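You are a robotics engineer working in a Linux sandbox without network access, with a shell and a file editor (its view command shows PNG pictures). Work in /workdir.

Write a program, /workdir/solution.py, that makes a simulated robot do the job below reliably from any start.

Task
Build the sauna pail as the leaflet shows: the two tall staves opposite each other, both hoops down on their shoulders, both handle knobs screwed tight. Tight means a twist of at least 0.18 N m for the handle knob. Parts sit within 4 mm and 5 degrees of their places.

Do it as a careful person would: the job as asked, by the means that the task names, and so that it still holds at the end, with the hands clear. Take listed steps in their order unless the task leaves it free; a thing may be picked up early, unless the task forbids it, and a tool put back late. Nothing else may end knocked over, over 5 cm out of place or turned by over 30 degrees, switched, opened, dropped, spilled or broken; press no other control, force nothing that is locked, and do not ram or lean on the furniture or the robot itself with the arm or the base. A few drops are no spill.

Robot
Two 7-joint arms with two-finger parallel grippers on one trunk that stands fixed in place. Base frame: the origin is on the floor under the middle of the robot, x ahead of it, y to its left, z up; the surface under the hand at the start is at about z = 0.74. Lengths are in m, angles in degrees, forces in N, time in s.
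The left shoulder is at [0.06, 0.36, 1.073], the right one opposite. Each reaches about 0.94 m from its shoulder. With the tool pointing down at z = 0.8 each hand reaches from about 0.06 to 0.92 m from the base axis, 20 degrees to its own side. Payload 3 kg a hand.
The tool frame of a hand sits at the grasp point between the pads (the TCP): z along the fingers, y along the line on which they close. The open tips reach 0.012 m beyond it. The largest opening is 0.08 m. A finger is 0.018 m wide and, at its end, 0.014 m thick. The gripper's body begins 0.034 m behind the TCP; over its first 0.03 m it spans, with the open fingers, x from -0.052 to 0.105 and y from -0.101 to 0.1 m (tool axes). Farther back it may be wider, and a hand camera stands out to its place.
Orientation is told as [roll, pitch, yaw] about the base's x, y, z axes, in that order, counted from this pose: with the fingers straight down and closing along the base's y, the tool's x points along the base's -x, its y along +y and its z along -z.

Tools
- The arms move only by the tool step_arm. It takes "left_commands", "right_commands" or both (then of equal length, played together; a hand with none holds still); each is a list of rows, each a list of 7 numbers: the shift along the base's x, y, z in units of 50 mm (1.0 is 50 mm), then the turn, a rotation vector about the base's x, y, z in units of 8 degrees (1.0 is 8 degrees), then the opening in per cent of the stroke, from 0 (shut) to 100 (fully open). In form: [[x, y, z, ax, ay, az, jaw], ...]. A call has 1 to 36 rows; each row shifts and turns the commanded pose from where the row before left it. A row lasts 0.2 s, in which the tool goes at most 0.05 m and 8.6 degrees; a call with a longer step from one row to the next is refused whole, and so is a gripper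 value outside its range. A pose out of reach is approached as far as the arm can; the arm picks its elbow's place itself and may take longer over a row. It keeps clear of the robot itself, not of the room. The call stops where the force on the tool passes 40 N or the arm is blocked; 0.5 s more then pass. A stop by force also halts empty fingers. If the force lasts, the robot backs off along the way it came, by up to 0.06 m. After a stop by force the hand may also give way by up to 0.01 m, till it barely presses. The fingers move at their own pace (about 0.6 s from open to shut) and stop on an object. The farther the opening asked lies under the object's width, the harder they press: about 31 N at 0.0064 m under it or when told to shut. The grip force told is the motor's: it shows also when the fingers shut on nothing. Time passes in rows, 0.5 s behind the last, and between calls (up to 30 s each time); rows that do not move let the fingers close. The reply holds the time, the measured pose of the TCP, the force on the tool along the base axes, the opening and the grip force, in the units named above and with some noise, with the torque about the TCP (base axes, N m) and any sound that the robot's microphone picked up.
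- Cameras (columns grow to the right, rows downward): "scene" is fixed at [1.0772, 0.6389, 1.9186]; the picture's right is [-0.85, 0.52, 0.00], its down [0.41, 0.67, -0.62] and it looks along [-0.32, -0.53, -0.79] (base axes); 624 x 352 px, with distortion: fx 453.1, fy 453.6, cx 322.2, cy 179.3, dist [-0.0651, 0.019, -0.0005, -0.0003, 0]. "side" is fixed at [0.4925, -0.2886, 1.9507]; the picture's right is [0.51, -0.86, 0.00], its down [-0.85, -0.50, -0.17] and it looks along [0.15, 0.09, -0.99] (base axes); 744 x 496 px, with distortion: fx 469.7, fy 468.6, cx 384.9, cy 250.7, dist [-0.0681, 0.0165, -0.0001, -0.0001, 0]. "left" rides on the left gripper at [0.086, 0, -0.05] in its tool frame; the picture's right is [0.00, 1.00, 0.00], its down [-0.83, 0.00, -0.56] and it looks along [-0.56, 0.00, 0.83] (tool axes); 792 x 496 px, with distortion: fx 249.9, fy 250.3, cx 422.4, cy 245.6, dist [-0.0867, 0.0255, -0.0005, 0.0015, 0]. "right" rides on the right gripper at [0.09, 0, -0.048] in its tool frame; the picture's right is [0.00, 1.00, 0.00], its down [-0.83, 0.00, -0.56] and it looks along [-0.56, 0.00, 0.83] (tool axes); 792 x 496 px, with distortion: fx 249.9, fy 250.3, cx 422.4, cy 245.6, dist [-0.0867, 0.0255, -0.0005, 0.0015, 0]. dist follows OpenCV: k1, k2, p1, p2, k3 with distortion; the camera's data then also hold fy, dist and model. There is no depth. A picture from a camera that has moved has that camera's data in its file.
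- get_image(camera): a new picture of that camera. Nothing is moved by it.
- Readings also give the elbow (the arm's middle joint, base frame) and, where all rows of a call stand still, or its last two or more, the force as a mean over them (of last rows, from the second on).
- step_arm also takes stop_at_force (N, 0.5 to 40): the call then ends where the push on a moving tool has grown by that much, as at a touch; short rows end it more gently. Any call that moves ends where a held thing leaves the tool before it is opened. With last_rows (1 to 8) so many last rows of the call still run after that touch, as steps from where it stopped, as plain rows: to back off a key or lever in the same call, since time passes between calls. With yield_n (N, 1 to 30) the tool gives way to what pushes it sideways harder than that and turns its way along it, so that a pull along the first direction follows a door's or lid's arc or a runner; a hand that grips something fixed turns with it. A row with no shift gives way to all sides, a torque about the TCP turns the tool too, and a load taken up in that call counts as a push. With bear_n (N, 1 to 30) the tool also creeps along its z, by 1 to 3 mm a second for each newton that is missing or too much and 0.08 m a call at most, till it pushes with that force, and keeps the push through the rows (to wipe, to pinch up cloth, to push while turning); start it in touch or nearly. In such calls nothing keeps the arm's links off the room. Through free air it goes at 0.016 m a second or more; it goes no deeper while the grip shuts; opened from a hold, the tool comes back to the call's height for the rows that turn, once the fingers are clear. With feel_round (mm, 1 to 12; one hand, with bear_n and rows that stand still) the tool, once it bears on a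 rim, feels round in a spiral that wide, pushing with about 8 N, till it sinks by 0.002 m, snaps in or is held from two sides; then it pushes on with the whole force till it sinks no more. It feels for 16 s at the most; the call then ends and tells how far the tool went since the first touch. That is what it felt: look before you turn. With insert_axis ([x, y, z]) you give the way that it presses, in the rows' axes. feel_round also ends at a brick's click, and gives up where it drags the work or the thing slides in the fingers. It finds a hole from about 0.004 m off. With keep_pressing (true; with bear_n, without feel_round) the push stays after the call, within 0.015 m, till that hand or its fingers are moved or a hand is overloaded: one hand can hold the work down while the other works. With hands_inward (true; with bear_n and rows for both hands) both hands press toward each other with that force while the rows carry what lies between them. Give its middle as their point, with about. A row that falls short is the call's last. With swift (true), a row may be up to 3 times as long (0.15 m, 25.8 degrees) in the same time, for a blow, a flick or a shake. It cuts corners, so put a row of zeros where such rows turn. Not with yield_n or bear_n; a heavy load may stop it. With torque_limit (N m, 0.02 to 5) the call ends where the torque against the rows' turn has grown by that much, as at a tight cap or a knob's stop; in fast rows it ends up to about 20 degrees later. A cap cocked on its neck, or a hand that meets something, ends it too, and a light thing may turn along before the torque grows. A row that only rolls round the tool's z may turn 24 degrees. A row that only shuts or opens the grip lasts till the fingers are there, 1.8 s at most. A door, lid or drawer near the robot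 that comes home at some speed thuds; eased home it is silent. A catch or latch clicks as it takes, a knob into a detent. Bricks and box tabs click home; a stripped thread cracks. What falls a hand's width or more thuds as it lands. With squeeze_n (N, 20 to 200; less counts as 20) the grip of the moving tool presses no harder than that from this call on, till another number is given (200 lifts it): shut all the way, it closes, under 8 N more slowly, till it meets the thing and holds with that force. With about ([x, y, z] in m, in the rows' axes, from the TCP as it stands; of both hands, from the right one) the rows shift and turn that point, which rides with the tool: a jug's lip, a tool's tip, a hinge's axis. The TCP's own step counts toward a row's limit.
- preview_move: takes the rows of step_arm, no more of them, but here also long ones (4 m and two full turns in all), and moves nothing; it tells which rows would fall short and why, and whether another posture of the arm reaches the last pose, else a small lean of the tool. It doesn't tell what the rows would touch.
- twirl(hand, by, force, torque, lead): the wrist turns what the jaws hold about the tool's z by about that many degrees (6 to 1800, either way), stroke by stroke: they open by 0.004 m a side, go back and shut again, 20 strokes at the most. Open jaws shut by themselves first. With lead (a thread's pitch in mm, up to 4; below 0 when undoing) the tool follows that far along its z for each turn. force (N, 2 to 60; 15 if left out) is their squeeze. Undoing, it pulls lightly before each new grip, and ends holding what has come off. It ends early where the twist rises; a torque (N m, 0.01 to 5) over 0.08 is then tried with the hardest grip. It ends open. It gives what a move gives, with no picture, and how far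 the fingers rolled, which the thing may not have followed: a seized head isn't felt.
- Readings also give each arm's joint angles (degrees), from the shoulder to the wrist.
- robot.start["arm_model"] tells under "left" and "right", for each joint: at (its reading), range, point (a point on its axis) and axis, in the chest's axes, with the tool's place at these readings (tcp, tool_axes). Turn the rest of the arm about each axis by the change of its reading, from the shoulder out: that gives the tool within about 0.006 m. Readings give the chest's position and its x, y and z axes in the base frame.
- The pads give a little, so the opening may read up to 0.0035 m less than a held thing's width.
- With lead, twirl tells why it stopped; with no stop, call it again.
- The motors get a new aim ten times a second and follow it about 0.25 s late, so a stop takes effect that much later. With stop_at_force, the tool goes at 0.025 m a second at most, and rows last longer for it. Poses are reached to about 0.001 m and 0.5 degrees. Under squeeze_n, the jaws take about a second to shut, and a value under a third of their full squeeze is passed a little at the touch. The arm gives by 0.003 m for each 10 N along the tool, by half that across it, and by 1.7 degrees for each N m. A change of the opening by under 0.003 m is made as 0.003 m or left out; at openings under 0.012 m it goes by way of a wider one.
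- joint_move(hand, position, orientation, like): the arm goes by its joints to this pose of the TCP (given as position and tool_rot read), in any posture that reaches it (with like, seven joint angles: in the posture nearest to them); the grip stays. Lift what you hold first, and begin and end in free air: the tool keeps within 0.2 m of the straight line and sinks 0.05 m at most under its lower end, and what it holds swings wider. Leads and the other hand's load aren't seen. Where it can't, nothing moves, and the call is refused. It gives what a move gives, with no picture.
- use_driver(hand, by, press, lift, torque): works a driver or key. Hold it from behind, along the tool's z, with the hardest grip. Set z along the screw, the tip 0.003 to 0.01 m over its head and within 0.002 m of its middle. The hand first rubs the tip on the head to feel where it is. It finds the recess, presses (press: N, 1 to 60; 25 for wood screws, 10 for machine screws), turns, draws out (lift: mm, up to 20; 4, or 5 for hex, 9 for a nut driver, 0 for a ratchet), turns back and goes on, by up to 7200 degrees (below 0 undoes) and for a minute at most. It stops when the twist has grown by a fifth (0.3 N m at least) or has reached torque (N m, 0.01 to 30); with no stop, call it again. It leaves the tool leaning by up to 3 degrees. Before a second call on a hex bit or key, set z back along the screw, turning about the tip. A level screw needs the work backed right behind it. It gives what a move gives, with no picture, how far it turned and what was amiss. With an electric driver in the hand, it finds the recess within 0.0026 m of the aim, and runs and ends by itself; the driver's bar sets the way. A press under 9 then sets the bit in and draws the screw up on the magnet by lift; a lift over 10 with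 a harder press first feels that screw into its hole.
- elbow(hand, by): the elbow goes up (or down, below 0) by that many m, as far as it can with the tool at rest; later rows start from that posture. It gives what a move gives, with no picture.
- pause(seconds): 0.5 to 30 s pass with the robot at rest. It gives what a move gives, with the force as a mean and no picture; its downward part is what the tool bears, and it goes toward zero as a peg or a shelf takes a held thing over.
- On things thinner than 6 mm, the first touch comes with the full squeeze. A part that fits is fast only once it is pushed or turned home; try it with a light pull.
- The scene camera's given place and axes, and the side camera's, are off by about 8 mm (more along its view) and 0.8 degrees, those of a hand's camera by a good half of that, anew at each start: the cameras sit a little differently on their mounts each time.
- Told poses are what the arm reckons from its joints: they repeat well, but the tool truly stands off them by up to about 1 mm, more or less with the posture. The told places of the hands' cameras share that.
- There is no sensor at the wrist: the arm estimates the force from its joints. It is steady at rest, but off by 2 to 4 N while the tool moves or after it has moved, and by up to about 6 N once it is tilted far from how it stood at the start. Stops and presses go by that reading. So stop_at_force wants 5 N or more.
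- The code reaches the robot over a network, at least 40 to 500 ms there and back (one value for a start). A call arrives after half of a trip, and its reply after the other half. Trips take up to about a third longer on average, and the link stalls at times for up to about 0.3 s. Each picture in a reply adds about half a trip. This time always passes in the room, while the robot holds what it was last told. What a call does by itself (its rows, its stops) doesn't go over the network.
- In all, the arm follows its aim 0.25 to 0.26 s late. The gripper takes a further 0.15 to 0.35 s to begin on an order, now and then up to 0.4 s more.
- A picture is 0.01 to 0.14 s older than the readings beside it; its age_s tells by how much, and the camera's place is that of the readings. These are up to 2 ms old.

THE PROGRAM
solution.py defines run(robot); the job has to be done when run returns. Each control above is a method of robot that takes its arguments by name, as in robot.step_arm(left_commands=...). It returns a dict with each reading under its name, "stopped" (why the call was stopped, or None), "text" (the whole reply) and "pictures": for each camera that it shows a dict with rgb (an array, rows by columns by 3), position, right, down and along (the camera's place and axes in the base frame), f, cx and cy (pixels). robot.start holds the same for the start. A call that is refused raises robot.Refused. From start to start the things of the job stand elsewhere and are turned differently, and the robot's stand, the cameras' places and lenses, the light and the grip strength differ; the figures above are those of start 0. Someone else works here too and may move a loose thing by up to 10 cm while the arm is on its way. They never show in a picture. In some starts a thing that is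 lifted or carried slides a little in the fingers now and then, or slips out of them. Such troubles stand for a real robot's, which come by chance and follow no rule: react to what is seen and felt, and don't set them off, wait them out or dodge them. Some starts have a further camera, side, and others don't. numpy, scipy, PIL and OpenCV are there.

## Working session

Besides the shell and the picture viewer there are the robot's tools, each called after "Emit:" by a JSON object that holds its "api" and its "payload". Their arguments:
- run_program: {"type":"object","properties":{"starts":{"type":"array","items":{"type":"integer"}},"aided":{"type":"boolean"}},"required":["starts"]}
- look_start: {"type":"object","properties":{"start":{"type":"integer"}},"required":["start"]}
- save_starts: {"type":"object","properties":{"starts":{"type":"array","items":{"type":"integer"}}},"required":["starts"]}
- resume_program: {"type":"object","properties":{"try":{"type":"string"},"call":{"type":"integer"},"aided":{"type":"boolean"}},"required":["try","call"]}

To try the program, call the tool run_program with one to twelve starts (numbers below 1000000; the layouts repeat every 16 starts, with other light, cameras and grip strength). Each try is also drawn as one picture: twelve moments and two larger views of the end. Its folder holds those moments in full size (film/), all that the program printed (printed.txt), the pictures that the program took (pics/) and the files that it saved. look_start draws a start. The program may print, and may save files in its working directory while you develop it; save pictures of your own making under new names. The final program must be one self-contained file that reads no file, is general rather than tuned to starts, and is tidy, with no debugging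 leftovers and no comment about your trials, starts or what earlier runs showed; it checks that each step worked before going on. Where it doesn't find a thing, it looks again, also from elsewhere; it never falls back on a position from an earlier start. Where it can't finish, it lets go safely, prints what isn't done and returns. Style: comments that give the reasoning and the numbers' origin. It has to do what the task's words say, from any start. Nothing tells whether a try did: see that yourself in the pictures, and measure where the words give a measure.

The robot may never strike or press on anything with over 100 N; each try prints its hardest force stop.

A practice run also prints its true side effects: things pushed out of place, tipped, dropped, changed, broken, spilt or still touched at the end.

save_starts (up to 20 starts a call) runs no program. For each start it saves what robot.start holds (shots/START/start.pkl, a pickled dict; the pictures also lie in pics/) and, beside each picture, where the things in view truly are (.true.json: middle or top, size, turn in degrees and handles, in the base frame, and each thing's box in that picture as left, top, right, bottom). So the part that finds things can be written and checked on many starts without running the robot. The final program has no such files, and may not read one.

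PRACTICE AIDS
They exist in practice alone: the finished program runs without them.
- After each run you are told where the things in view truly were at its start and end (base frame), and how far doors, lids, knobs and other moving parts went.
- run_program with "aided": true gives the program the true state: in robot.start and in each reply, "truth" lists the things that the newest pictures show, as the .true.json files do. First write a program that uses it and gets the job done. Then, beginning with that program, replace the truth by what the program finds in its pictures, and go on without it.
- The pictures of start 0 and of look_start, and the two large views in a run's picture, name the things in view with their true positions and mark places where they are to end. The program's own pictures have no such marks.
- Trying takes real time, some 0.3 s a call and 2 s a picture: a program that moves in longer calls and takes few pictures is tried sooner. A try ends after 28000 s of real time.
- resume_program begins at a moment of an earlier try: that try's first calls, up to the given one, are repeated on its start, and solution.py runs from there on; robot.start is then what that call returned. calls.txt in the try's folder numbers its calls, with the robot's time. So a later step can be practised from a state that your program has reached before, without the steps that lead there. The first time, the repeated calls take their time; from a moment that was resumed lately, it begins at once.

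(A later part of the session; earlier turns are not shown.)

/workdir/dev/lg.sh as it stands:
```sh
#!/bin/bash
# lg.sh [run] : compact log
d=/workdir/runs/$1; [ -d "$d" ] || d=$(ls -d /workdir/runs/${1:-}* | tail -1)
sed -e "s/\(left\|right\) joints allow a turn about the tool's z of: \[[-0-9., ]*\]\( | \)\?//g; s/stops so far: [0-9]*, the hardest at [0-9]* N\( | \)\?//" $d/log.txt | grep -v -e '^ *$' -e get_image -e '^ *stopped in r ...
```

Emit:
{"api": "run_program", "payload": {"starts": [25,26,27,29,30,31,32,33,34,35,36,37]}}

```text
start 25: the program ran to its end; ended at 1251 s after 400 calls; force stops 0; side effects: none; picture: runs/035_start25/film.png
truly, at the start (base frame, m): pail bottom middle [0.752, -0.202, 0.754], turned -99.0 degrees; tall handle stave middle [0.635, 0.24, 0.866], turned 89.0 degrees; short stave middle [0.563, -0.023, 0.819], turned 89.0 degrees; short stave middle [0.564, 0.03, 0.819], turned 89.0 degrees; short stave middle [0.565, 0.083, 0.819], turned 89.0 degrees; short stave middle [0.567, 0.136, 0.819], turned 89.0 degrees; short stave middle [0.568, 0.189, 0.819], turned 89.0 degrees; tall handle stave middle [0.634, 0.187, 0.866], turned 89.0 degrees; short stave middle [0.569, 0.242, 0.819], turned 89.0 degrees; short stave middle [0.629, -0.024, 0.819], turned 89.0 degrees; short stave middle [0.63, 0.029, 0.819], turned 89.0 degrees; short stave middle [0.631, 0.081, 0.819], turned 89.0 degrees; short stave middle [0.633, 0.134, 0.819], turned 89.0 degrees; wide hoop middle [0.803, 0.06, 0.752], turned -70.0 degrees; narrow hoop middle [0.81, -0.489, 0.747], turned -86.0 degrees; pail liner middle [0.61, -0.593, 0.809], turned -90.0 degrees
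truly, at the end (base frame, m): pail bottom middle [0.724, -0.202, 0.754], turned -99.0 degrees; tall handle stave middle [0.645, -0.232, 0.867], turned 108.0 degrees; short stave middle [0.807, -0.215, 0.82], turned -99.0 degrees; short stave middle [0.671, -0.268, 0.82], turned 141.0 degrees; short stave middle [0.753, -0.281, 0.82], turned -159.0 degrees; short stave middle [0.71, -0.286, 0.82], turned 171.0 degrees; short stave middle [0.693, -0.124, 0.82], turned 21.0 degrees; tall handle stave middle [0.802, -0.173, 0.867], turned -71.0 degrees; short stave middle [0.777, -0.137, 0.82], turned -40.0 degrees; short stave middle [0.64, -0.189, 0.82], turned 82.0 degrees; short stave middle [0.789, -0.256, 0.82], turned -129.0 degrees; short stave middle [0.658, -0.149, 0.82], turned 51.0 degrees; short stave middle [0.737, -0.119, 0.82], turned -9.0 degrees; wide hoop middle [0.723, -0.203, 0.81], turned -69.0 degrees; narrow hoop middle [0.723, -0.202, 0.865], turned 111.0 degrees; pail liner middle [0.724, -0.203, 0.837], turned 139.0 degrees
230 the right arm fell short
231 the right arm fell short
233 the narrow hoop is not where it was
275 the handle bar is not where it was
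The pail is built.
calls 400 clock 1251.3 cpu 134

start 26: the program ran to its end; ended at 1523 s after 532 calls; force stops 0; side effects: none; picture: runs/035_start26/film.png
truly, at the start (base frame, m): pail bottom middle [0.77, -0.212, 0.754], turned -104.0 degrees; tall handle stave middle [0.665, 0.218, 0.866], turned 88.0 degrees; short stave middle [0.59, -0.045, 0.819], turned 88.0 degrees; short stave middle [0.592, 0.008, 0.819], turned 88.0 degrees; short stave middle [0.594, 0.061, 0.819], turned 88.0 degrees; short stave middle [0.595, 0.114, 0.819], turned 88.0 degrees; short stave middle [0.597, 0.167, 0.819], turned 88.0 degrees; tall handle stave middle [0.663, 0.165, 0.866], turned 88.0 degrees; short stave middle [0.599, 0.22, 0.819], turned 88.0 degrees; short stave middle [0.656, -0.047, 0.819], turned 88.0 degrees; short stave middle [0.658, 0.006, 0.819], turned 88.0 degrees; short stave middle [0.66, 0.059, 0.819], turned 88.0 degrees; short stave middle [0.661, 0.112, 0.819], turned 88.0 degrees; wide hoop middle [0.848, 0.083, 0.752], turned -97.0 degrees; narrow hoop middle [0.81, -0.45, 0.747], turned -90.0 degrees; pail liner middle [0.627, -0.596, 0.809], turned -87.0 degrees
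truly, at the end (base frame, m): pail bottom middle [0.721, -0.222, 0.754], turned -105.0 degrees; tall handle stave middle [0.662, -0.282, 0.867], turned 133.0 degrees; short stave middle [0.64, -0.244, 0.82], turned 105.0 degrees; short stave middle [0.742, -0.141, 0.82], turned -15.0 degrees; short stave middle [0.64, -0.201, 0.82], turned 75.0 degrees; short stave middle [0.662, -0.163, 0.82], turned 45.0 degrees; short stave middle [0.7, -0.303, 0.82], turned 165.0 degrees; tall handle stave middle [0.78, -0.163, 0.867], turned -47.0 degrees; short stave middle [0.699, -0.142, 0.82], turned 16.0 degrees; short stave middle [0.802, -0.2, 0.82], turned -75.0 degrees; short stave middle [0.781, -0.281, 0.82], turned -135.0 degrees; short stave middle [0.802, -0.243, 0.82], turned -105.0 degrees; short stave middle [0.743, -0.303, 0.82], turned -165.0 degrees; wide hoop middle [0.72, -0.221, 0.81], turned -45.0 degrees; narrow hoop middle [0.722, -0.222, 0.865], turned 134.0 degrees; pail liner middle [0.723, -0.223, 0.837], turned -64.0 degrees
279 the wide hoop is caught
282 the wide hoop is not in the fingers
287 the left arm fell short
288 the left arm fell short
343 the narrow hoop is not in the fingers
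The pail is built.
calls 532 clock 1522.6 cpu 157

start 27: the program ran to its end; ended at 1123 s after 401 calls; force stops 0; side effects: pail knob0 on the floor; picture: runs/035_start27/film.png
truly, at the start (base frame, m): pail bottom middle [0.722, -0.186, 0.754], turned -86.0 degrees; tall handle stave middle [0.63, 0.249, 0.866], turned 94.0 degrees; short stave middle [0.582, -0.02, 0.819], turned 94.0 degrees; short stave middle [0.578, 0.033, 0.819], turned 94.0 degrees; short stave middle [0.575, 0.086, 0.819], turned 94.0 degrees; short stave middle [0.571, 0.139, 0.819], turned 94.0 degrees; short stave middle [0.567, 0.192, 0.819], turned 94.0 degrees; tall handle stave middle [0.633, 0.196, 0.866], turned 94.0 degrees; short stave middle [0.564, 0.245, 0.819], turned 94.0 degrees; short stave middle [0.648, -0.015, 0.819], turned 94.0 degrees; short stave middle [0.644, 0.038, 0.819], turned 94.0 degrees; short stave middle [0.641, 0.09, 0.819], turned 94.0 degrees; short stave middle [0.637, 0.143, 0.819], turned 94.0 degrees; wide hoop middle [0.829, 0.077, 0.752], turned -67.0 degrees; narrow hoop middle [0.81, -0.45, 0.747], turned -90.0 degrees; pail liner middle [0.631, -0.581, 0.809], turned -91.0 degrees
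truly, at the end (base frame, m): pail bottom middle [0.721, -0.186, 0.754], turned -86.0 degrees; tall handle stave middle [0.651, -0.233, 0.867], turned 124.0 degrees; short stave middle [0.805, -0.181, 0.82], turned -87.0 degrees; short stave middle [0.684, -0.262, 0.82], turned 154.0 degrees; short stave middle [0.726, -0.27, 0.82], turned -176.0 degrees; short stave middle [0.768, -0.256, 0.82], turned -146.0 degrees; short stave middle [0.674, -0.116, 0.82], turned 34.0 degrees; tall handle stave middle [0.791, -0.14, 0.867], turned -58.0 degrees; short stave middle [0.758, -0.112, 0.82], turned -26.0 degrees; short stave middle [0.637, -0.192, 0.82], turned 94.0 degrees; short stave middle [0.797, -0.224, 0.82], turned -116.0 degrees; short stave middle [0.646, -0.15, 0.82], turned 64.0 degrees; short stave middle [0.715, -0.102, 0.82], turned 3.0 degrees; wide hoop middle [0.721, -0.187, 0.81], turned -57.0 degrees; narrow hoop middle [0.721, -0.186, 0.865], turned 123.0 degrees; pail liner middle [0.722, -0.186, 0.837], turned 29.0 degrees
87 the short stave is not in the fingers
344 the second knob is not in the fingers
357 the second knob is not to be found
371 the second knob is not to be found
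384 the second knob is not to be found
398 the second knob is not to be found
398 the second knob is not to be found
Stopped: the second knob is not to be found.
Not done: the second knob.
calls 401 clock 1122.8 cpu 153

start 29: the program ran to its end; ended at 1463 s after 461 calls; force stops 0; side effects: none; picture: runs/035_start29/film.png
truly, at the start (base frame, m): pail bottom middle [0.76, -0.196, 0.754], turned -71.0 degrees; tall handle stave middle [0.623, 0.256, 0.866], turned 92.0 degrees; short stave middle [0.564, -0.011, 0.819], turned 92.0 degrees; short stave middle [0.562, 0.042, 0.819], turned 92.0 degrees; short stave middle [0.561, 0.095, 0.819], turned 92.0 degrees; short stave middle [0.559, 0.148, 0.819], turned 92.0 degrees; short stave middle [0.558, 0.201, 0.819], turned 92.0 degrees; tall handle stave middle [0.624, 0.203, 0.866], turned 92.0 degrees; short stave middle [0.557, 0.254, 0.819], turned 92.0 degrees; short stave middle [0.63, -0.009, 0.819], turned 92.0 degrees; short stave middle [0.628, 0.044, 0.819], turned 92.0 degrees; short stave middle [0.627, 0.097, 0.819], turned 92.0 degrees; short stave middle [0.625, 0.15, 0.819], turned 92.0 degrees; wide hoop middle [0.89, 0.091, 0.752], turned -115.0 degrees; narrow hoop middle [0.827, -0.497, 0.747], turned -92.0 degrees; pail liner middle [0.627, -0.589, 0.809], turned -83.0 degrees
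truly, at the end (base frame, m): pail bottom middle [0.719, -0.211, 0.754], turned -71.0 degrees; tall handle stave middle [0.774, -0.148, 0.867], turned -43.0 degrees; short stave middle [0.639, -0.238, 0.82], turned 109.0 degrees; short stave middle [0.735, -0.129, 0.82], turned -11.0 degrees; short stave middle [0.637, -0.195, 0.82], turned 79.0 degrees; short stave middle [0.656, -0.156, 0.82], turned 48.0 degrees; short stave middle [0.801, -0.228, 0.82], turned -102.0 degrees; tall handle stave middle [0.664, -0.274, 0.867], turned 136.0 degrees; short stave middle [0.702, -0.294, 0.82], turned 169.0 degrees; short stave middle [0.798, -0.184, 0.82], turned -71.0 degrees; short stave middle [0.782, -0.267, 0.82], turned -132.0 degrees; short stave middle [0.745, -0.291, 0.82], turned -161.0 degrees; short stave middle [0.692, -0.132, 0.82], turned 19.0 degrees; wide hoop middle [0.719, -0.212, 0.81], turned 140.0 degrees; narrow hoop middle [0.718, -0.212, 0.865], turned 139.0 degrees; pail liner middle [0.719, -0.21, 0.837], turned -39.0 degrees
239 the pail is not where it was
270 the narrow hoop is not in the fingers
The pail is built.
calls 461 clock 1463.2 cpu 141

start 30: the program ran to its end; ended at 357 s after 121 calls; force stops 1, the hardest at 40 N; side effects: none; picture: runs/035_start30/film.png
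truly, at the start (base frame, m): pail bottom middle [0.724, -0.203, 0.754], turned -98.0 degrees; tall handle stave middle [0.636, 0.268, 0.866], turned 94.0 degrees; short stave middle [0.587, 0.0, 0.819], turned 94.0 degrees; short stave middle [0.583, 0.053, 0.819], turned 94.0 degrees; short stave middle [0.58, 0.105, 0.819], turned 94.0 degrees; short stave middle [0.577, 0.158, 0.819], turned 94.0 degrees; short stave middle [0.573, 0.211, 0.819], turned 94.0 degrees; tall handle stave middle [0.639, 0.215, 0.866], turned 94.0 degrees; short stave middle [0.57, 0.264, 0.819], turned 94.0 degrees; short stave middle [0.653, 0.004, 0.819], turned 94.0 degrees; short stave middle [0.649, 0.057, 0.819], turned 94.0 degrees; short stave middle [0.646, 0.11, 0.819], turned 94.0 degrees; short stave middle [0.642, 0.163, 0.819], turned 94.0 degrees; wide hoop middle [0.889, 0.076, 0.752], turned -93.0 degrees; narrow hoop middle [0.826, -0.444, 0.747], turned -83.0 degrees; pail liner middle [0.629, -0.614, 0.809], turned -93.0 degrees
truly, at the end (base frame, m): pail bottom middle [0.692, -0.27, 0.754], turned -98.0 degrees; tall handle stave middle [0.717, 0.064, 0.859], turned 0.0 degrees; short stave middle [0.587, 0.0, 0.819], turned 94.0 degrees; short stave middle [0.583, 0.053, 0.819], turned 94.0 degrees; short stave middle [0.58, 0.105, 0.819], turned 94.0 degrees; short stave middle [0.576, 0.158, 0.819], turned 94.0 degrees; short stave middle [0.573, 0.211, 0.819], turned 94.0 degrees; tall handle stave middle [0.77, -0.239, 0.867], turned -67.0 degrees; short stave middle [0.57, 0.264, 0.819], turned 94.0 degrees; short stave middle [0.653, 0.004, 0.819], turned 94.0 degrees; short stave middle [0.649, 0.057, 0.819], turned 94.0 degrees; short stave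 middle [0.646, 0.11, 0.819], turned 94.0 degrees; short stave middle [0.642, 0.163, 0.819], turned 94.0 degrees; wide hoop middle [0.889, 0.076, 0.752], turned -93.0 degrees; narrow hoop middle [0.826, -0.444, 0.747], turned -83.0 degrees; pail liner middle [0.629, -0.614, 0.809], turned -93.0 degrees
39 the pail is not where it was
95 the pail is not where it was
100 the rack is not where it was
104 the rack is not where it was
108 the rack is not where it was
112 the rack is not where it was
112 the rack is not where it was
Stopped: the rack is not where it was.
113 the right arm does not reach so far
Not done: 11 of the staves, the wide hoop, the narrow hoop, the liner, the handle bar, the first knob, the second knob.
calls 121 clock 356.7 cpu 94

start 31: the program ran to its end; ended at 534 s after 219 calls; force stops 0; side effects: none; picture: runs/035_start31/film.png
truly, at the start (base frame, m): pail bottom middle [0.729, -0.217, 0.754], turned -90.0 degrees; tall handle stave middle [0.629, 0.23, 0.866], turned 95.0 degrees; short stave middle [0.584, -0.04, 0.819], turned 95.0 degrees; short stave middle [0.58, 0.013, 0.819], turned 95.0 degrees; short stave middle [0.576, 0.066, 0.819], turned 95.0 degrees; short stave middle [0.572, 0.119, 0.819], turned 95.0 degrees; short stave middle [0.567, 0.172, 0.819], turned 95.0 degrees; tall handle stave middle [0.633, 0.177, 0.866], turned 95.0 degrees; short stave middle [0.563, 0.224, 0.819], turned 95.0 degrees; short stave middle [0.65, -0.034, 0.819], turned 95.0 degrees; short stave middle [0.646, 0.018, 0.819], turned 95.0 degrees; short stave middle [0.642, 0.071, 0.819], turned 95.0 degrees; short stave middle [0.637, 0.124, 0.819], turned 95.0 degrees; wide hoop middle [0.857, 0.065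, 0.752], turned -122.0 degrees; narrow hoop middle [0.81, -0.45, 0.747], turned -90.0 degrees; pail liner middle [0.623, -0.593, 0.809], turned -79.0 degrees
truly, at the end (base frame, m): pail bottom middle [0.729, -0.216, 0.754], turned -90.0 degrees; tall handle stave middle [0.657, -0.258, 0.867], turned 120.0 degrees; short stave middle [0.645, -0.216, 0.82], turned 91.0 degrees; short stave middle [0.771, -0.143, 0.82], turned -30.0 degrees; short stave middle [0.729, -0.132, 0.82], turned 0.0 degrees; short stave middle [0.687, -0.143, 0.82], turned 31.0 degrees; short stave middle [0.656, -0.174, 0.82], turned 60.0 degrees; tall handle stave middle [0.802, -0.174, 0.867], turned -60.0 degrees; short stave middle [0.687, -0.289, 0.82], turned 149.0 degrees; short stave middle [0.65, -0.034, 0.819], turned 95.0 degrees; short stave middle [0.646, 0.018, 0.819], turned 95.0 degrees; short stave middle [0.729, -0.3, 0.82], turned -180.0 degrees; short stave middle [0.65, 0.115, 0.773], turned 92.0 degrees; wide hoop middle [0.857, 0.065, 0.752], turned -122.0 degrees; narrow hoop middle [0.81, -0.45, 0.747], turned -90.0 degrees; pail liner middle [0.623, -0.593, 0.809], turned -79.0 degrees
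180 the right arm fell short
188 the right arm fell short
196 the right arm fell short
204 the right arm fell short
212 the right arm fell short
212 the right arm fell short
Stopped: the right arm fell short.
Not done: 3 of the staves, the wide hoop, the narrow hoop, the liner, the handle bar, the first knob, the second knob.
calls 219 clock 534.4 cpu 73

start 32: the program ran to its end; ended at 1451 s after 511 calls; force stops 0; side effects: none; picture: runs/035_start32/film.png
truly, at the start (base frame, m): pail bottom middle [0.74, -0.18, 0.754], turned -86.0 degrees; tall handle stave middle [0.648, 0.231, 0.866], turned 85.0 degrees; short stave middle [0.557, -0.026, 0.819], turned 85.0 degrees; short stave middle [0.562, 0.026, 0.819], turned 85.0 degrees; short stave middle [0.567, 0.079, 0.819], turned 85.0 degrees; short stave middle [0.572, 0.132, 0.819], turned 85.0 degrees; short stave middle [0.577, 0.185, 0.819], turned 85.0 degrees; tall handle stave middle [0.643, 0.178, 0.866], turned 85.0 degrees; short stave middle [0.582, 0.237, 0.819], turned 85.0 degrees; short stave middle [0.623, -0.033, 0.819], turned 85.0 degrees; short stave middle [0.628, 0.02, 0.819], turned 85.0 degrees; short stave middle [0.633, 0.073, 0.819], turned 85.0 degrees; short stave middle [0.638, 0.126, 0.819], turned 85.0 degrees; wide hoop middle [0.805, 0.055, 0.752], turned -88.0 degrees; narrow hoop middle [0.819, -0.458, 0.747], turned -91.0 degrees; pail liner middle [0.632, -0.595, 0.809], turned -89.0 degrees
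truly, at the end (base frame, m): pail bottom middle [0.718, -0.192, 0.754], turned -86.0 degrees; tall handle stave middle [0.649, -0.24, 0.867], turned 123.0 degrees; short stave middle [0.802, -0.187, 0.82], turned -86.0 degrees; short stave middle [0.634, -0.198, 0.82], turned 95.0 degrees; short stave middle [0.643, -0.156, 0.82], turned 64.0 degrees; short stave middle [0.712, -0.109, 0.82], turned 4.0 degrees; short stave middle [0.671, -0.123, 0.82], turned 34.0 degrees; tall handle stave middle [0.787, -0.145, 0.867], turned -57.0 degrees; short stave middle [0.682, -0.268, 0.82], turned 154.0 degrees; short stave middle [0.794, -0.23, 0.82], turned -116.0 degrees; short stave middle [0.755, -0.117, 0.82], turned -27.0 degrees; short stave middle [0.765, -0.262, 0.82], turned -145.0 degrees; short stave middle [0.724, -0.277, 0.82], turned -176.0 degrees; wide hoop middle [0.719, -0.193, 0.81], turned -56.0 degrees; narrow hoop middle [0.718, -0.193, 0.865], turned -56.0 degrees; pail liner middle [0.718, -0.192, 0.837], turned -107.0 degrees
490 the right arm fell short
The pail is built.
calls 511 clock 1450.8 cpu 119

start 33: the program ran to its end; ended at 1365 s after 423 calls; force stops 0; side effects: none; picture: runs/035_start33/film.png
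truly, at the start (base frame, m): pail bottom middle [0.726, -0.207, 0.754], turned -79.0 degrees; tall handle stave middle [0.619, 0.243, 0.866], turned 93.0 degrees; short stave middle [0.569, -0.026, 0.819], turned 93.0 degrees; short stave middle [0.566, 0.027, 0.819], turned 93.0 degrees; short stave middle [0.562, 0.08, 0.819], turned 93.0 degrees; short stave middle [0.559, 0.133, 0.819], turned 93.0 degrees; short stave middle [0.556, 0.186, 0.819], turned 93.0 degrees; tall handle stave middle [0.622, 0.19, 0.866], turned 93.0 degrees; short stave middle [0.553, 0.239, 0.819], turned 93.0 degrees; short stave middle [0.635, -0.022, 0.819], turned 93.0 degrees; short stave middle [0.631, 0.031, 0.819], turned 93.0 degrees; short stave middle [0.628, 0.084, 0.819], turned 93.0 degrees; short stave middle [0.625, 0.137, 0.819], turned 93.0 degrees; wide hoop middle [0.866, 0.105, 0.752], turned -55.0 degrees; narrow hoop middle [0.81, -0.45, 0.747], turned -90.0 degrees; pail liner middle [0.631, -0.617, 0.809], turned -85.0 degrees
truly, at the end (base frame, m): pail bottom middle [0.727, -0.207, 0.754], turned -79.0 degrees; tall handle stave middle [0.665, -0.262, 0.867], turned 129.0 degrees; short stave middle [0.645, -0.223, 0.82], turned 101.0 degrees; short stave middle [0.754, -0.127, 0.82], turned -20.0 degrees; short stave middle [0.648, -0.18, 0.82], turned 71.0 degrees; short stave middle [0.711, -0.124, 0.82], turned 11.0 degrees; short stave middle [0.807, -0.233, 0.82], turned -109.0 degrees; tall handle stave middle [0.79, -0.151, 0.867], turned -50.0 degrees; short stave middle [0.7, -0.287, 0.82], turned 161.0 degrees; short stave middle [0.81, -0.19, 0.82], turned -79.0 degrees; short stave middle [0.783, -0.27, 0.82], turned -139.0 degrees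; short stave middle [0.672, -0.143, 0.82], turned 41.0 degrees; short stave middle [0.744, -0.289, 0.82], turned -170.0 degrees; wide hoop middle [0.728, -0.206, 0.81], turned -49.0 degrees; narrow hoop middle [0.727, -0.206, 0.865], turned -48.0 degrees; pail liner middle [0.727, -0.207, 0.837], turned 38.0 degrees
The pail is built.
calls 423 clock 1364.6 cpu 124

start 34: the program ran to its end; ended at 1440 s after 417 calls; force stops 0; side effects: none; picture: runs/035_start34/film.png
truly, at the start (base frame, m): pail bottom middle [0.735, -0.194, 0.754], turned -89.0 degrees; tall handle stave middle [0.66, 0.213, 0.866], turned 88.0 degrees; short stave middle [0.583, -0.049, 0.819], turned 88.0 degrees; short stave middle [0.586, 0.004, 0.819], turned 88.0 degrees; short stave middle [0.588, 0.057, 0.819], turned 88.0 degrees; short stave middle [0.59, 0.11, 0.819], turned 88.0 degrees; short stave middle [0.592, 0.163, 0.819], turned 88.0 degrees; tall handle stave middle [0.658, 0.16, 0.866], turned 88.0 degrees; short stave middle [0.594, 0.216, 0.819], turned 88.0 degrees; short stave middle [0.649, -0.051, 0.819], turned 88.0 degrees; short stave middle [0.652, 0.002, 0.819], turned 88.0 degrees; short stave middle [0.654, 0.054, 0.819], turned 88.0 degrees; short stave middle [0.656, 0.107, 0.819], turned 88.0 degrees; wide hoop middle [0.809, 0.05, 0.752], turned -88.0 degrees; narrow hoop middle [0.82, -0.444, 0.747], turned -85.0 degrees; pail liner middle [0.616, -0.571, 0.809], turned -93.0 degrees
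truly, at the end (base frame, m): pail bottom middle [0.709, -0.195, 0.754], turned -90.0 degrees; tall handle stave middle [0.637, -0.238, 0.867], turned 118.0 degrees; short stave middle [0.625, -0.196, 0.82], turned 90.0 degrees; short stave middle [0.668, -0.269, 0.82], turned 150.0 degrees; short stave middle [0.783, -0.237, 0.82], turned -119.0 degrees; short stave middle [0.667, -0.123, 0.82], turned 31.0 degrees; short stave middle [0.751, -0.123, 0.82], turned -30.0 degrees; tall handle stave middle [0.781, -0.153, 0.867], turned -61.0 degrees; short stave middle [0.709, -0.111, 0.82], turned 1.0 degrees; short stave middle [0.793, -0.195, 0.82], turned -89.0 degrees; short stave middle [0.636, -0.154, 0.82], turned 61.0 degrees; short stave middle [0.752, -0.268, 0.82], turned -150.0 degrees; short stave middle [0.71, -0.279, 0.82], turned -180.0 degrees; wide hoop middle [0.708, -0.196, 0.81], turned -59.0 degrees; narrow hoop middle [0.708, -0.196, 0.865], turned 120.0 degrees; pail liner middle [0.707, -0.196, 0.837], turned 154.0 degrees
The pail is built.
calls 417 clock 1440.1 cpu 127

start 35: the program ran to its end; ended at 1249 s after 388 calls; force stops 0; side effects: none; picture: runs/035_start35/film.png
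truly, at the start (base frame, m): pail bottom middle [0.736, -0.2, 0.754], turned -91.0 degrees; tall handle stave middle [0.637, 0.224, 0.866], turned 86.0 degrees; short stave middle [0.554, -0.036, 0.819], turned 86.0 degrees; short stave middle [0.558, 0.017, 0.819], turned 86.0 degrees; short stave middle [0.561, 0.07, 0.819], turned 86.0 degrees; short stave middle [0.564, 0.123, 0.819], turned 86.0 degrees; short stave middle [0.568, 0.175, 0.819], turned 86.0 degrees; tall handle stave middle [0.633, 0.171, 0.866], turned 86.0 degrees; short stave middle [0.571, 0.228, 0.819], turned 86.0 degrees; short stave middle [0.62, -0.04, 0.819], turned 86.0 degrees; short stave middle [0.623, 0.013, 0.819], turned 86.0 degrees; short stave middle [0.627, 0.065, 0.819], turned 86.0 degrees; short stave middle [0.63, 0.118, 0.819], turned 86.0 degrees; wide hoop middle [0.858, 0.074, 0.752], turned -58.0 degrees; narrow hoop middle [0.81, -0.431, 0.747], turned -91.0 degrees; pail liner middle [0.62, -0.566, 0.809], turned -83.0 degrees
truly, at the end (base frame, m): pail bottom middle [0.713, -0.199, 0.754], turned -91.0 degrees; tall handle stave middle [0.64, -0.24, 0.867], turned 117.0 degrees; short stave middle [0.797, -0.2, 0.82], turned -91.0 degrees; short stave middle [0.629, -0.198, 0.82], turned 89.0 degrees; short stave middle [0.754, -0.273, 0.82], turned -151.0 degrees; short stave middle [0.711, -0.283, 0.82], turned 179.0 degrees; short stave middle [0.672, -0.126, 0.82], turned 29.0 degrees; tall handle stave middle [0.786, -0.158, 0.867], turned -62.0 degrees; short stave middle [0.756, -0.127, 0.82], turned -31.0 degrees; short stave middle [0.785, -0.243, 0.82], turned -121.0 degrees; short stave middle [0.669, -0.272, 0.82], turned 149.0 degrees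; short stave middle [0.641, -0.156, 0.82], turned 59.0 degrees; short stave middle [0.714, -0.115, 0.82], turned -1.0 degrees; wide hoop middle [0.713, -0.2, 0.81], turned -61.0 degrees; narrow hoop middle [0.712, -0.199, 0.865], turned -61.0 degrees; pail liner middle [0.713, -0.199, 0.837], turned 63.0 degrees
The pail is built.
calls 388 clock 1248.6 cpu 120

start 36: the program ran to its end; ended at 1410 s after 440 calls; force stops 0; side effects: none; picture: runs/035_start36/film.png
truly, at the start (base frame, m): pail bottom middle [0.782, -0.21, 0.754], turned -74.0 degrees; tall handle stave middle [0.664, 0.232, 0.866], turned 89.0 degrees; short stave middle [0.595, -0.032, 0.819], turned 89.0 degrees; short stave middle [0.596, 0.021, 0.819], turned 89.0 degrees; short stave middle [0.596, 0.074, 0.819], turned 89.0 degrees; short stave middle [0.597, 0.127, 0.819], turned 89.0 degrees; short stave middle [0.598, 0.18, 0.819], turned 89.0 degrees; tall handle stave middle [0.664, 0.179, 0.866], turned 89.0 degrees; short stave middle [0.598, 0.233, 0.819], turned 89.0 degrees; short stave middle [0.661, -0.033, 0.819], turned 89.0 degrees; short stave middle [0.662, 0.02, 0.819], turned 89.0 degrees; short stave middle [0.662, 0.073, 0.819], turned 89.0 degrees; short stave middle [0.663, 0.126, 0.819], turned 89.0 degrees; wide hoop middle [0.808, 0.085, 0.752], turned -95.0 degrees; narrow hoop middle [0.825, -0.454, 0.747], turned -91.0 degrees; pail liner middle [0.619, -0.554, 0.809], turned -85.0 degrees
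truly, at the end (base frame, m): pail bottom middle [0.719, -0.226, 0.754], turned -73.0 degrees; tall handle stave middle [0.639, -0.251, 0.867], turned 105.0 degrees; short stave middle [0.638, -0.207, 0.82], turned 78.0 degrees; short stave middle [0.776, -0.164, 0.82], turned -43.0 degrees; short stave middle [0.695, -0.146, 0.82], turned 17.0 degrees; short stave middle [0.658, -0.169, 0.82], turned 47.0 degrees; short stave middle [0.738, -0.144, 0.82], turned -13.0 degrees; tall handle stave middle [0.799, -0.201, 0.867], turned -74.0 degrees; short stave middle [0.662, -0.288, 0.82], turned 137.0 degrees; short stave middle [0.801, -0.245, 0.821], turned -103.0 degrees; short stave middle [0.78, -0.284, 0.82], turned -133.0 degrees; short stave middle [0.744, -0.307, 0.82], turned -163.0 degrees; short stave middle [0.7, -0.309, 0.82], turned 167.0 degrees; wide hoop middle [0.718, -0.227, 0.81], turned -72.0 degrees; narrow hoop middle [0.718, -0.226, 0.865], turned -72.0 degrees; pail liner middle [0.719, -0.226, 0.837], turned 58.0 degrees
The pail is built.
calls 440 clock 1410.2 cpu 132

start 37: the program ran to its end; ended at 270 s after 94 calls; force stops 0; side effects: none; picture: runs/035_start37/film.png
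truly, at the start (base frame, m): pail bottom middle [0.776, -0.219, 0.754], turned -87.0 degrees; tall handle stave middle [0.659, 0.258, 0.866], turned 84.0 degrees; short stave middle [0.566, 0.001, 0.819], turned 84.0 degrees; short stave middle [0.571, 0.054, 0.819], turned 84.0 degrees; short stave middle [0.577, 0.107, 0.819], turned 84.0 degrees; short stave middle [0.582, 0.159, 0.819], turned 84.0 degrees; short stave middle [0.588, 0.212, 0.819], turned 84.0 degrees; tall handle stave middle [0.654, 0.205, 0.866], turned 84.0 degrees; short stave middle [0.594, 0.265, 0.819], turned 84.0 degrees; short stave middle [0.631, -0.006, 0.819], turned 84.0 degrees; short stave middle [0.637, 0.047, 0.819], turned 84.0 degrees; short stave middle [0.642, 0.1, 0.819], turned 84.0 degrees; short stave middle [0.648, 0.152, 0.819], turned 84.0 degrees; wide hoop middle [0.853, 0.038, 0.752], turned -92.0 degrees; narrow hoop middle [0.817, -0.461, 0.747], turned -89.0 degrees; pail liner middle [0.634, -0.552, 0.809], turned -92.0 degrees
truly, at the end (base frame, m): pail bottom middle [0.714, -0.218, 0.754], turned -87.0 degrees; tall handle stave middle [0.57, -0.024, 0.852], turned -1.0 degrees; short stave middle [0.567, 0.006, 0.821], turned 84.0 degrees; short stave middle [0.571, 0.054, 0.819], turned 84.0 degrees; short stave middle [0.577, 0.107, 0.819], turned 84.0 degrees; short stave middle [0.582, 0.159, 0.819], turned 84.0 degrees; short stave middle [0.588, 0.212, 0.819], turned 84.0 degrees; tall handle stave middle [0.644, -0.264, 0.867], turned 124.0 degrees; short stave middle [0.594, 0.265, 0.819], turned 84.0 degrees; short stave middle [0.631, -0.006, 0.819], turned 84.0 degrees; short stave middle [0.637, 0.047, 0.819], turned 84.0 degrees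; short stave middle [0.643, 0.1, 0.819], turned 84.0 degrees; short stave middle [0.648, 0.152, 0.819], turned 84.0 degrees; wide hoop middle [0.853, 0.038, 0.752], turned -92.0 degrees; narrow hoop middle [0.817, -0.461, 0.747], turned -89.0 degrees; pail liner middle [0.634, -0.552, 0.809], turned -92.0 degrees
68 the pail is not where it was
73 the rack is not where it was
77 the rack is not where it was
81 the rack is not where it was
85 the rack is not where it was
85 the rack is not where it was
Stopped: the rack is not where it was.
Not done: 11 of the staves, the wide hoop, the narrow hoop, the liner, the handle bar, the first knob, the second knob.
calls 94 clock 270.0 cpu 78
```

```bash
cd /workdir; dev/lg.sh 035_start30 | awk '/^#3[0-9] /{p=1} p' | grep -v arrived | cut -c1-180 | head -130
```

```text
#30 t=97.0 elbow right rows=0 {'by': 0.03166714146503513} p=[0.6437, 0.2166, 1.0198] r=[0.7, -39.7, 93.7] F=[-2.5, -0.7, 1.6] w=0.0359 g=0.0
 > track rack ok 0.97 n=106 moved [-1. -1.5 0.6] [-0.2 0.2 -0.1] -> rack [615.7 137. 741.] yaw -176.3 tilt 0.2
#32 t=100.2 right rows=11 p=[0.6421, 0.2166, 0.9536] r=[0.2, -40.3, 93.6] F=[0.9, -1.4, 2.3] w=0.0359 g=0.1
#33 t=101.8 right rows=2 p=[0.6421, 0.2167, 0.9535] r=[0.2, -40.3, 93.6] F=[0.7, -1.5, 2.6] w=0.0104 g=43.9
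#34 t=105.5 right rows=15 p=[0.6433, 0.2175, 1.1195] r=[-0.4, -40.3, 94.0] F=[1.3, -0.4, 1.2] w=0.0104 g=43.8
 > follow tall stave ok 0.99 n=45 [1519 17] in hand [0.1 -1.8 1.1] [-0.2 -0.4 0.2]
#36 t=110.6 right rows=19 p=[0.6438, -0.2331, 1.0141] r=[0.7, -40.1, 111.3] F=[1.7, -1.0, 0.8] w=0.0104 g=43.9
 > follow tall stave ok 0.96 n=51 [1745 18] in hand [-0. -1.7 1.] [-0.1 -0.7 0.1]
 > track pail FAILED 0.00 n=118 moved [0. 0. 0.] [0. 0. 0.] -> pail [723.5 -201.7 741.5] yaw 21.7 tilt 0.1
 > search False 0.00 n=118 pail [723.5 -201.7 741.5] yaw 21.7 tilt 0.1
#38 t=117.9 right rows=18 p=[0.7215, -0.2031, 1.0395] r=[0.1, 0.1, 0.2] F=[0.2, -1.1, 0.6] w=0.0104 g=43.9
 > search True 0.97 n=255 pail [692. -269.2 741.5] yaw 22.3 tilt 0.1
 > TROUBLE the pail is not where it was
 > STATE 39 put_back 
#40 t=125.4 right rows=20 p=[0.6455, 0.2184, 1.119] r=[-0.2, -40.6, 93.4] F=[-0.4, -1.4, 0.4] w=0.0104 g=44.5
 > follow tall stave ok 0.98 n=43 [1542 2] in hand [-0.1 -1.7 1.] [-0.1 -0.6 0.]
 > track rack ok 1.00 n=22 moved [1.9 0.2 -1.] [0.2 -0.1 -0.7] -> rack [613.8 136.7 740.] yaw -176.9 tilt 0.0
#42 t=132.8 right rows=32 touch p=[0.6424, 0.2172, 0.9768] r=[0.4, -40.4, 93.0] F=[1.1, 0.0, 1.5] w=0.0104 g=44.2
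 > follow tall stave ok 0.98 n=40 [739 15] in hand [-0.2 -1.8 1.2] [-0. -0.8 0.1]
 > track rack ok 0.93 n=62 moved [-1.4 0.7 1.1] [-0.1 0. 0.3] -> rack [615.3 136.1 741.1] yaw -176.7 tilt 0.1
 > excess tall stave 23.9 of 26 [1.7 0.3 23.8] [0.3 -0.1 -0.1]
#44 t=135.9 right rows=10 touch p=[0.6438, 0.2163, 0.9534] r=[0.3, -40.4, 93.0] F=[-1.9, -1.1, 7.3] w=0.0104 g=44.2
 > follow tall stave ok 0.95 n=26 [489 7] in hand [-0.6 -1.8 1.2] [-0.1 -0.8 0.1]
 > track rack ok 0.88 n=58 moved [-0.3 0.1 0.2] [-0. 0. 0.2] -> rack [615.5 136. 741.3] yaw -176.4 tilt 0.1
 > excess tall stave 0.0 of -3 [0.3 1.5 -0.1] [0.4 -0. -0.4]
#46 t=138.3 right rows=2 p=[0.6437, 0.2163, 0.9534] r=[0.3, -40.4, 93.0] F=[-1.7, -1.4, 2.0] w=0.0363 g=0.0
 > STATE 46 next_stave 
 > PICK right handle bar [564.7 -322. 740.] yaw 92.0 tilt 0.0 [0. 0. 0.] [-0.03 0. 0.014]
#47 t=147.8 right rows=27 p=[0.5667, -0.3525, 0.786] r=[0.2, -0.2, 92.1] F=[-0.7, -0.8, 1.9] w=0.0451 g=0.0
 > track handle bar ok 0.94 n=144 moved [0. -1.3 1.3] [-0. -0.1 -0.2] -> handle bar [566.1 -321.9 741.3] yaw 91.8 tilt 0.1
#49 t=150.4 right rows=8 p=[0.565, -0.3529, 0.7547] r=[0.2, -0.2, 91.6] F=[1.5, -1.9, 1.7] w=0.0451 g=0.1
#50 t=151.9 right rows=2 p=[0.565, -0.3529, 0.7547] r=[0.2, -0.2, 91.6] F=[1.3, -1.7, 1.3] w=0.0252 g=43.9
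#51 t=154.0 right rows=7 p=[0.5668, -0.3519, 0.8047] r=[0.1, -0.1, 92.1] F=[0.3, -1.6, 0.6] w=0.0252 g=43.6
 > follow handle bar ok 1.00 n=92 in hand [0.1 -1.9 -0.3] [-0.2 -0. -0.4]
#53 t=157.5 right rows=12 p=[0.566, -0.1779, 0.784] r=[-0.4, 0.3, 92.4] F=[0.7, -1.5, 1.9] w=0.0252 g=43.6
 > follow handle bar ok 1.00 n=104 in hand [0.1 -1.8 -0.4] [-0.3 -0. -0.5]
#55 t=160.8 right rows=9 touch p=[0.5669, -0.1774, 0.7546] r=[0.3, 0.0, 92.4] F=[-0.6, -1.6, 5.7] w=0.0252 g=43.3 stop=row 9: TOUCH
#56 t=162.2 right rows=2 p=[0.5665, -0.1779, 0.7549] r=[0.6, 0.1, 92.4] F=[1.4, -0.4, 2.8] w=0.0451 g=0.2
 > PICK right first knob [674.8 -425.8 740.3] yaw 5.8 tilt 0.0 [-120. 0. 0.] [0. 0. 0.015]
#57 t=171.2 right rows=36 p=[0.6759, -0.4248, 0.7956] r=[0.0, 0.1, -114.3] F=[0.3, -1.3, 1.4] w=0.05 g=0.2
#58 t=172.0 right rows=1 p=[0.6758, -0.4248, 0.7955] r=[0.0, 0.1, -114.2] F=[0.3, -1.3, 1.4] w=0.05 g=0.0
 > track first knob ok 0.95 n=57 moved [0.9 -1.7 0.7] [-0. 0. -0.4] -> first knob [675.9 -427.4 741.] yaw 5.4 tilt 0.0
#60 t=174.8 right rows=9 p=[0.6762, -0.4293, 0.7557] r=[0.3, -0.3, -114.7] F=[0.5, -1.3, 1.6] w=0.05 g=0.1
#61 t=176.5 right rows=2 p=[0.6761, -0.4293, 0.7555] r=[0.3, -0.3, -114.7] F=[1.6, -0.7, 1.2] w=0.03 g=44.1
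#62 t=178.6 right rows=7 p=[0.6761, -0.4278, 0.8059] r=[-0.1, 0.1, -114.7] F=[1.0, -1.3, 0.8] w=0.03 g=44.0
 > follow first knob ok 0.88 n=34 in hand [-0.8 -1.8 1.2] [0. -0.3 -0.]
#64 t=180.7 right rows=5 p=[0.6734, -0.4774, 0.7842] r=[0.2, -0.4, -114.1] F=[1.9, 1.0, 1.6] w=0.03 g=44.2
 > follow first knob ok 0.88 n=32 in hand [-0.8 -1.8 1.2] [-0. -0.4 -0.]
#66 t=183.7 right rows=9 touch p=[0.6744, -0.4772, 0.7555] r=[0.2, -0.3, -114.2] F=[0.8, -1.9, 3.2] w=0.03 g=44.3 stop=row 9: TOUCH
#67 t=185.2 right rows=2 p=[0.6734, -0.4777, 0.7555] r=[0.2, -0.3, -114.2] F=[0.5, -2.1, 2.0] w=0.05 g=0.1
 > PICK right tall stave [643.5 217.3 768.5] yaw -176.4 tilt 0.1 [-90. -40. 0.] [-0. 0. 0.186]
#68 t=194.1 right rows=35 p=[0.6433, 0.2165, 1.0203] r=[-0.1, -40.2, 93.4] F=[0.9, -1.4, 1.1] w=0.0363 g=0.0
#69 t=195.7 elbow right rows=0 {'by': 0.034573734233339426} p=[0.6436, 0.2166, 1.02] r=[0.0, -40.1, 93.4] F=[0.0, 0.4, 1.7] w=0.0363 g=0.1
 > track rack ok 0.95 n=104 moved [0.9 -2.1 -0.6] [-0. 0.1 -0.2] -> rack [614.5 138. 740.6] yaw -176.7 tilt 0.2
#71 t=198.9 right rows=11 p=[0.641, 0.2168, 0.9529] r=[-0.1, -40.1, 93.4] F=[-0.1, -0.5, 2.7] w=0.0363 g=0.1
#72 t=200.6 right rows=2 p=[0.641, 0.2169, 0.9529] r=[-0.2, -40.0, 93.5] F=[0.3, -0.3, 2.7] w=0.0104 g=43.7
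#73 t=204.2 right rows=15 p=[0.6435, 0.2197, 1.1188] r=[-0.1, -40.1, 93.5] F=[-0.5, -2.0, -0.2] w=0.0104 g=44.4
 > follow tall stave ok 0.99 n=44 [1529 20] in hand [0.4 -1.8 1.8] [-0.3 -0.3 0.1]
#75 t=210.8 right rows=27 p=[0.7676, -0.2408, 1.0141] r=[0.9, -40.3, -68.2] F=[-0.4, -0.5, 1.3] w=0.0104 g=44.1
#76 t=212.3 elbow right rows=0 {'by': 0.03847208313971828} p=[0.7676, -0.2408, 1.0137] r=[0.9, -40.3, -68.2] F=[1.1, 0.6, 1.5] w=0.0104 g=43.7
 > follow tall stave ok 1.00 n=66 [1644 11] in hand [0.2 -1.7 1.9] [-0.2 -0.3 0.1]
 > track pail ok 1.00 n=117 moved [-1.1 -0.6 -0.6] [-0. 0.1 -0.] -> pail [691.2 -270.1 740.8] yaw 22.2 tilt 0.1
#78 t=215.7 right rows=11 touch p=[0.7692, -0.2396, 0.9786] r=[0.2, -40.3, -67.8] F=[1.2, -2.7, 1.5] w=0.0104 g=44.7
 > follow tall stave ok 1.00 n=64 [1573 18] in hand [-0.2 -1.8 2.] [-0.1 -0.2 0.2]
 > track pail ok 1.00 n=137 moved [0.2 0.1 0.8] [-0. 0. -0.] -> pail [691.3 -269.9 741.6] yaw 22.2 tilt 0.1
 > excess tall stave 24.8 of 26 [5. 0.2 24.8] [-0. 0.1 0.2]
#80 t=219.2 right rows=12 touch p=[0.7648, -0.2418, 0.954] r=[0.2, -40.3, -67.7] F=[0.3, -2.0, 8.1] w=0.0104 g=43.9
 > follow tall stave ok 1.00 n=62 [1386 22] in hand [0. -1.8 1.9] [-0.1 -0.3 0.1]
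 > track pail ok 1.00 n=137 moved [0.4 0. 0.1] [0. 0. -0.] -> pail [691.7 -269.8 741.7] yaw 22.2 tilt 0.1
 > excess tall stave -0.1 of -3 [-0.2 -0.2 -0.2] [0.1 0.1 0.2]
#82 t=221.4 right rows=2 p=[0.7647, -0.2417, 0.954] r=[0.2, -40.3, -67.8] F=[0.9, -1.7, 3.6] w=0.0363 g=0.0
 > STATE 82 next_stave 
 > PICK right tall stave [639.7 272.1 768.] yaw -176.7 tilt 0.2 [-90. -53. 0.] [-0. 0. 0.186]
#83 t=229.1 right rows=30 p=[0.6401, 0.2707, 1.0173] r=[0.1, -53.1, 93.2] F=[0.4, -0.8, 2.0] w=0.0363 g=0.0
#84 t=231.3 elbow right rows=0 {'by': 0.09208535885657465} p=[0.64, 0.2709, 1.0182] r=[0.2, -53.3, 93.1] F=[-0.7, -0.1, 1.5] w=0.0363 g=0.0
 > track rack ok 0.94 n=22 moved [-0.8 0.6 0.2] [0.1 -0.2 0.5] -> rack [615.3 137.4 740.8] yaw -176.1 tilt 0.1
#86 t=234.5 right rows=11 p=[0.6386, 0.2696, 0.9525] r=[-0.1, -52.7, 93.8] F=[-0.1, -0.8, 3.3] w=0.0363 g=0.1
#87 t=236.4 right rows=2 p=[0.6386, 0.2697, 0.9524] r=[-0.1, -52.7, 93.8] F=[0.2, -0.6, 3.2] w=0.0104 g=44.3
#88 t=240.1 right rows=15 p=[0.6393, 0.2701, 1.12] r=[0.1, -53.2, 94.1] F=[0.0, 0.1, -2.0] w=0.0104 g=43.6
 > follow tall stave ok 0.93 n=22 [2077 0] in hand [0.9 -1.7 1.8] [-0.1 0. 0.1]
#90 t=246.9 right rows=26 p=[0.6129, -0.3015, 1.0133] r=[0.8, -52.7, 111.3] F=[0.7, -1.4, 1.9] w=0.0104 g=43.5
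 > follow tall stave ok 0.92 n=22 [1922 0] in hand [0.9 -1.8 1.9] [-0.1 -0.1 0.1]
 > track pail FAILED 0.92 n=12 moved [0. 0. 0.] [0. 0. 0.] -> pail [691.7 -269.8 741.7] yaw 22.2 tilt 0.1
 > search False 0.92 n=12 pail [691.7 -269.8 741.7] yaw 22.2 tilt 0.1
#92 t=252.4 right rows=19 p=[0.6903, -0.2726, 1.0403] r=[0.2, 0.1, 0.3] F=[0.1, 0.7, 1.0] w=0.0104 g=43.8
 > search False 1.00 n=316 pail [691.7 -269.8 741.7] yaw 22.2 tilt 0.1
#94 t=259.0 right rows=15 p=[0.6916, -0.2698, 1.0406] r=[0.0, -0.1, 89.5] F=[0.3, -2.3, 1.7] w=0.0104 g=44.3
 > search True 1.00 n=658 pail [691.8 -269.1 741.5] yaw 22.2 tilt 0.0
 > TROUBLE the pail is not where it was
 > STATE 95 put_back 
#96 t=269.1 right rows=20 p=[0.6392, 0.2711, 1.1167] r=[-0.1, -53.1, 94.0] F=[-0.3, -1.0, 1.4] w=0.0104 g=43.7
#97 t=270.4 elbow right rows=0 {'by': 0.018846704963693783} p=[0.6392, 0.2715, 1.117] r=[-0.1, -53.1, 94.0] F=[0.7, -0.5, 0.2] w=0.0104 g=44.4
 > follow tall stave ok 0.90 n=22 [2079 0] in hand [0.8 -1.7 1.9] [-0. 0.2 0.1]
 > track rack FAILED 0.00 n=0 moved [0. 0. 0.] [0. -0. -0.] -> rack [615.3 137.4 740.8] yaw -176.1 tilt 0.1
 > search False 0.00 n=0 rack [615.3 137.4 740.8] yaw -176.1 tilt 0.1
#99 t=278.6 right rows=23 p=[0.6133, 0.1353, 1.0395] r=[0.1, 0.1, 0.0] F=[0.0, -1.7, 4.0] w=0.0104 g=44.1
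 > search True 0.97 n=402 rack [615.2 135.6 741.9] yaw -176.2 tilt 0.1
 > TROUBLE the rack is not where it was
 > STATE 100 put_back 
#101 t=287.2 right rows=19 p=[0.6417, 0.2707, 1.118] r=[1.0, -52.8, 92.8] F=[1.0, -0.9, 0.6] w=0.0104 g=43.9
 > follow tall stave ok 0.94 n=22 [2077 0] in hand [0.7 -1.7 1.9] [-0.1 0.3 0.1]
 > track rack FAILED 0.00 n=0 moved [0. 0. 0.] [-0. -0. -0.] -> rack [615.2 135.6 741.9] yaw -176.2 tilt 0.1
 > search False 0.00 n=0 rack [615.2 135.6 741.9] yaw -176.2 tilt 0.1
#103 t=294.7 right rows=19 p=[0.6141, 0.1351, 1.0393] r=[0.2, 0.3, 0.1] F=[-1.3, -0.6, 1.3] w=0.0104 g=43.9
 > search True 0.97 n=400 rack [615.2 135.7 742.2] yaw -176.2 tilt 0.2
 > TROUBLE the rack is not where it was
 > STATE 104 put_back 
#105 t=303.2 right rows=19 p=[0.642, 0.2705, 1.1188] r=[0.7, -52.8, 93.0] F=[1.3, -1.3, 1.0] w=0.0104 g=43.8
 > follow tall stave ok 0.91 n=22 [2079 0] in hand [0.9 -1.7 1.9] [-0.1 0.3 0.1]
 > track rack FAILED 0.00 n=0 moved [0. 0. 0.] [0. 0. -0.] -> rack [615.2 135.7 742.2] yaw -176.2 tilt 0.2
 > search False 0.00 n=0 rack [615.2 135.7 742.2] yaw -176.2 tilt 0.2
#107 t=311.6 right rows=23 p=[0.6135, 0.1346, 1.0397] r=[0.2, 0.1, 0.5] F=[1.7, -2.4, 2.1] w=0.0104 g=43.6
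 > search True 0.96 n=404 rack [615.4 135.6 742.5] yaw -176.2 tilt 0.2
 > TROUBLE the rack is not where it was
 > STATE 108 put_back 
#109 t=320.4 right rows=19 p=[0.6427, 0.27, 1.1187] r=[0.9, -52.6, 92.9] F=[-0.8, -1.3, 0.7] w=0.0104 g=43.9
 > follow tall stave ok 0.86 n=22 [2078 0] in hand [0.9 -1.7 1.9] [-0.1 0.4 0.]
 > track rack FAILED 0.00 n=0 moved [0. 0. 0.] [0. 0. 0.] -> rack [615.4 135.6 742.5] yaw -176.2 tilt 0.2
 > search False 0.00 n=0 rack [615.4 135.6 742.5] yaw -176.2 tilt 0.2
#111 t=327.9 right rows=19 p=[0.6144, 0.1344, 1.0392] r=[-0.1, 0.3, 0.1] F=[0.1, 0.1, 0.8] w=0.0104 g=43.8
 > search True 0.97 n=403 rack [615. 135.6 742.4] yaw -176.2 tilt 0.2
 > TROUBLE the rack is not where it was
 > TROUBLE the rack is not where it was
 > GAVE UP the rack is not where it was confirm:1038 < lower:1156 < put_back:1673 < attempt:1698
 > STATE 112 finish 
#113 t=333.0 left rows=2 p=[0.4503, 0.5008, 1.1203] r=[0.0, -0.1, 0.0] F=[-0.4, 0.3, -0.1] w=0.0799 g=0.0
 > TROUBLE the right arm does not reach so far
#114 t=342.7 right rows=32 p=[0.7176, 0.0592, 0.9542] r=[0.0, -52.7, 0.2] F=[-0.3, -1.3, 3.7] w=0.0104 g=43.4
#115 t=344.3 elbow right rows=0 {'by': 0.029104697914219324} p=[0.7175, 0.0586, 0.9544] r=[-0.1, -52.8, 0.3] F=[-0.8, -0.2, 0.7] w=0.0104 g=43.7
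 > follow tall stave ok 0.95 n=38 [1758 10] in hand [0.3 -1.8 2.1] [-0.2 0.5 0.]
```

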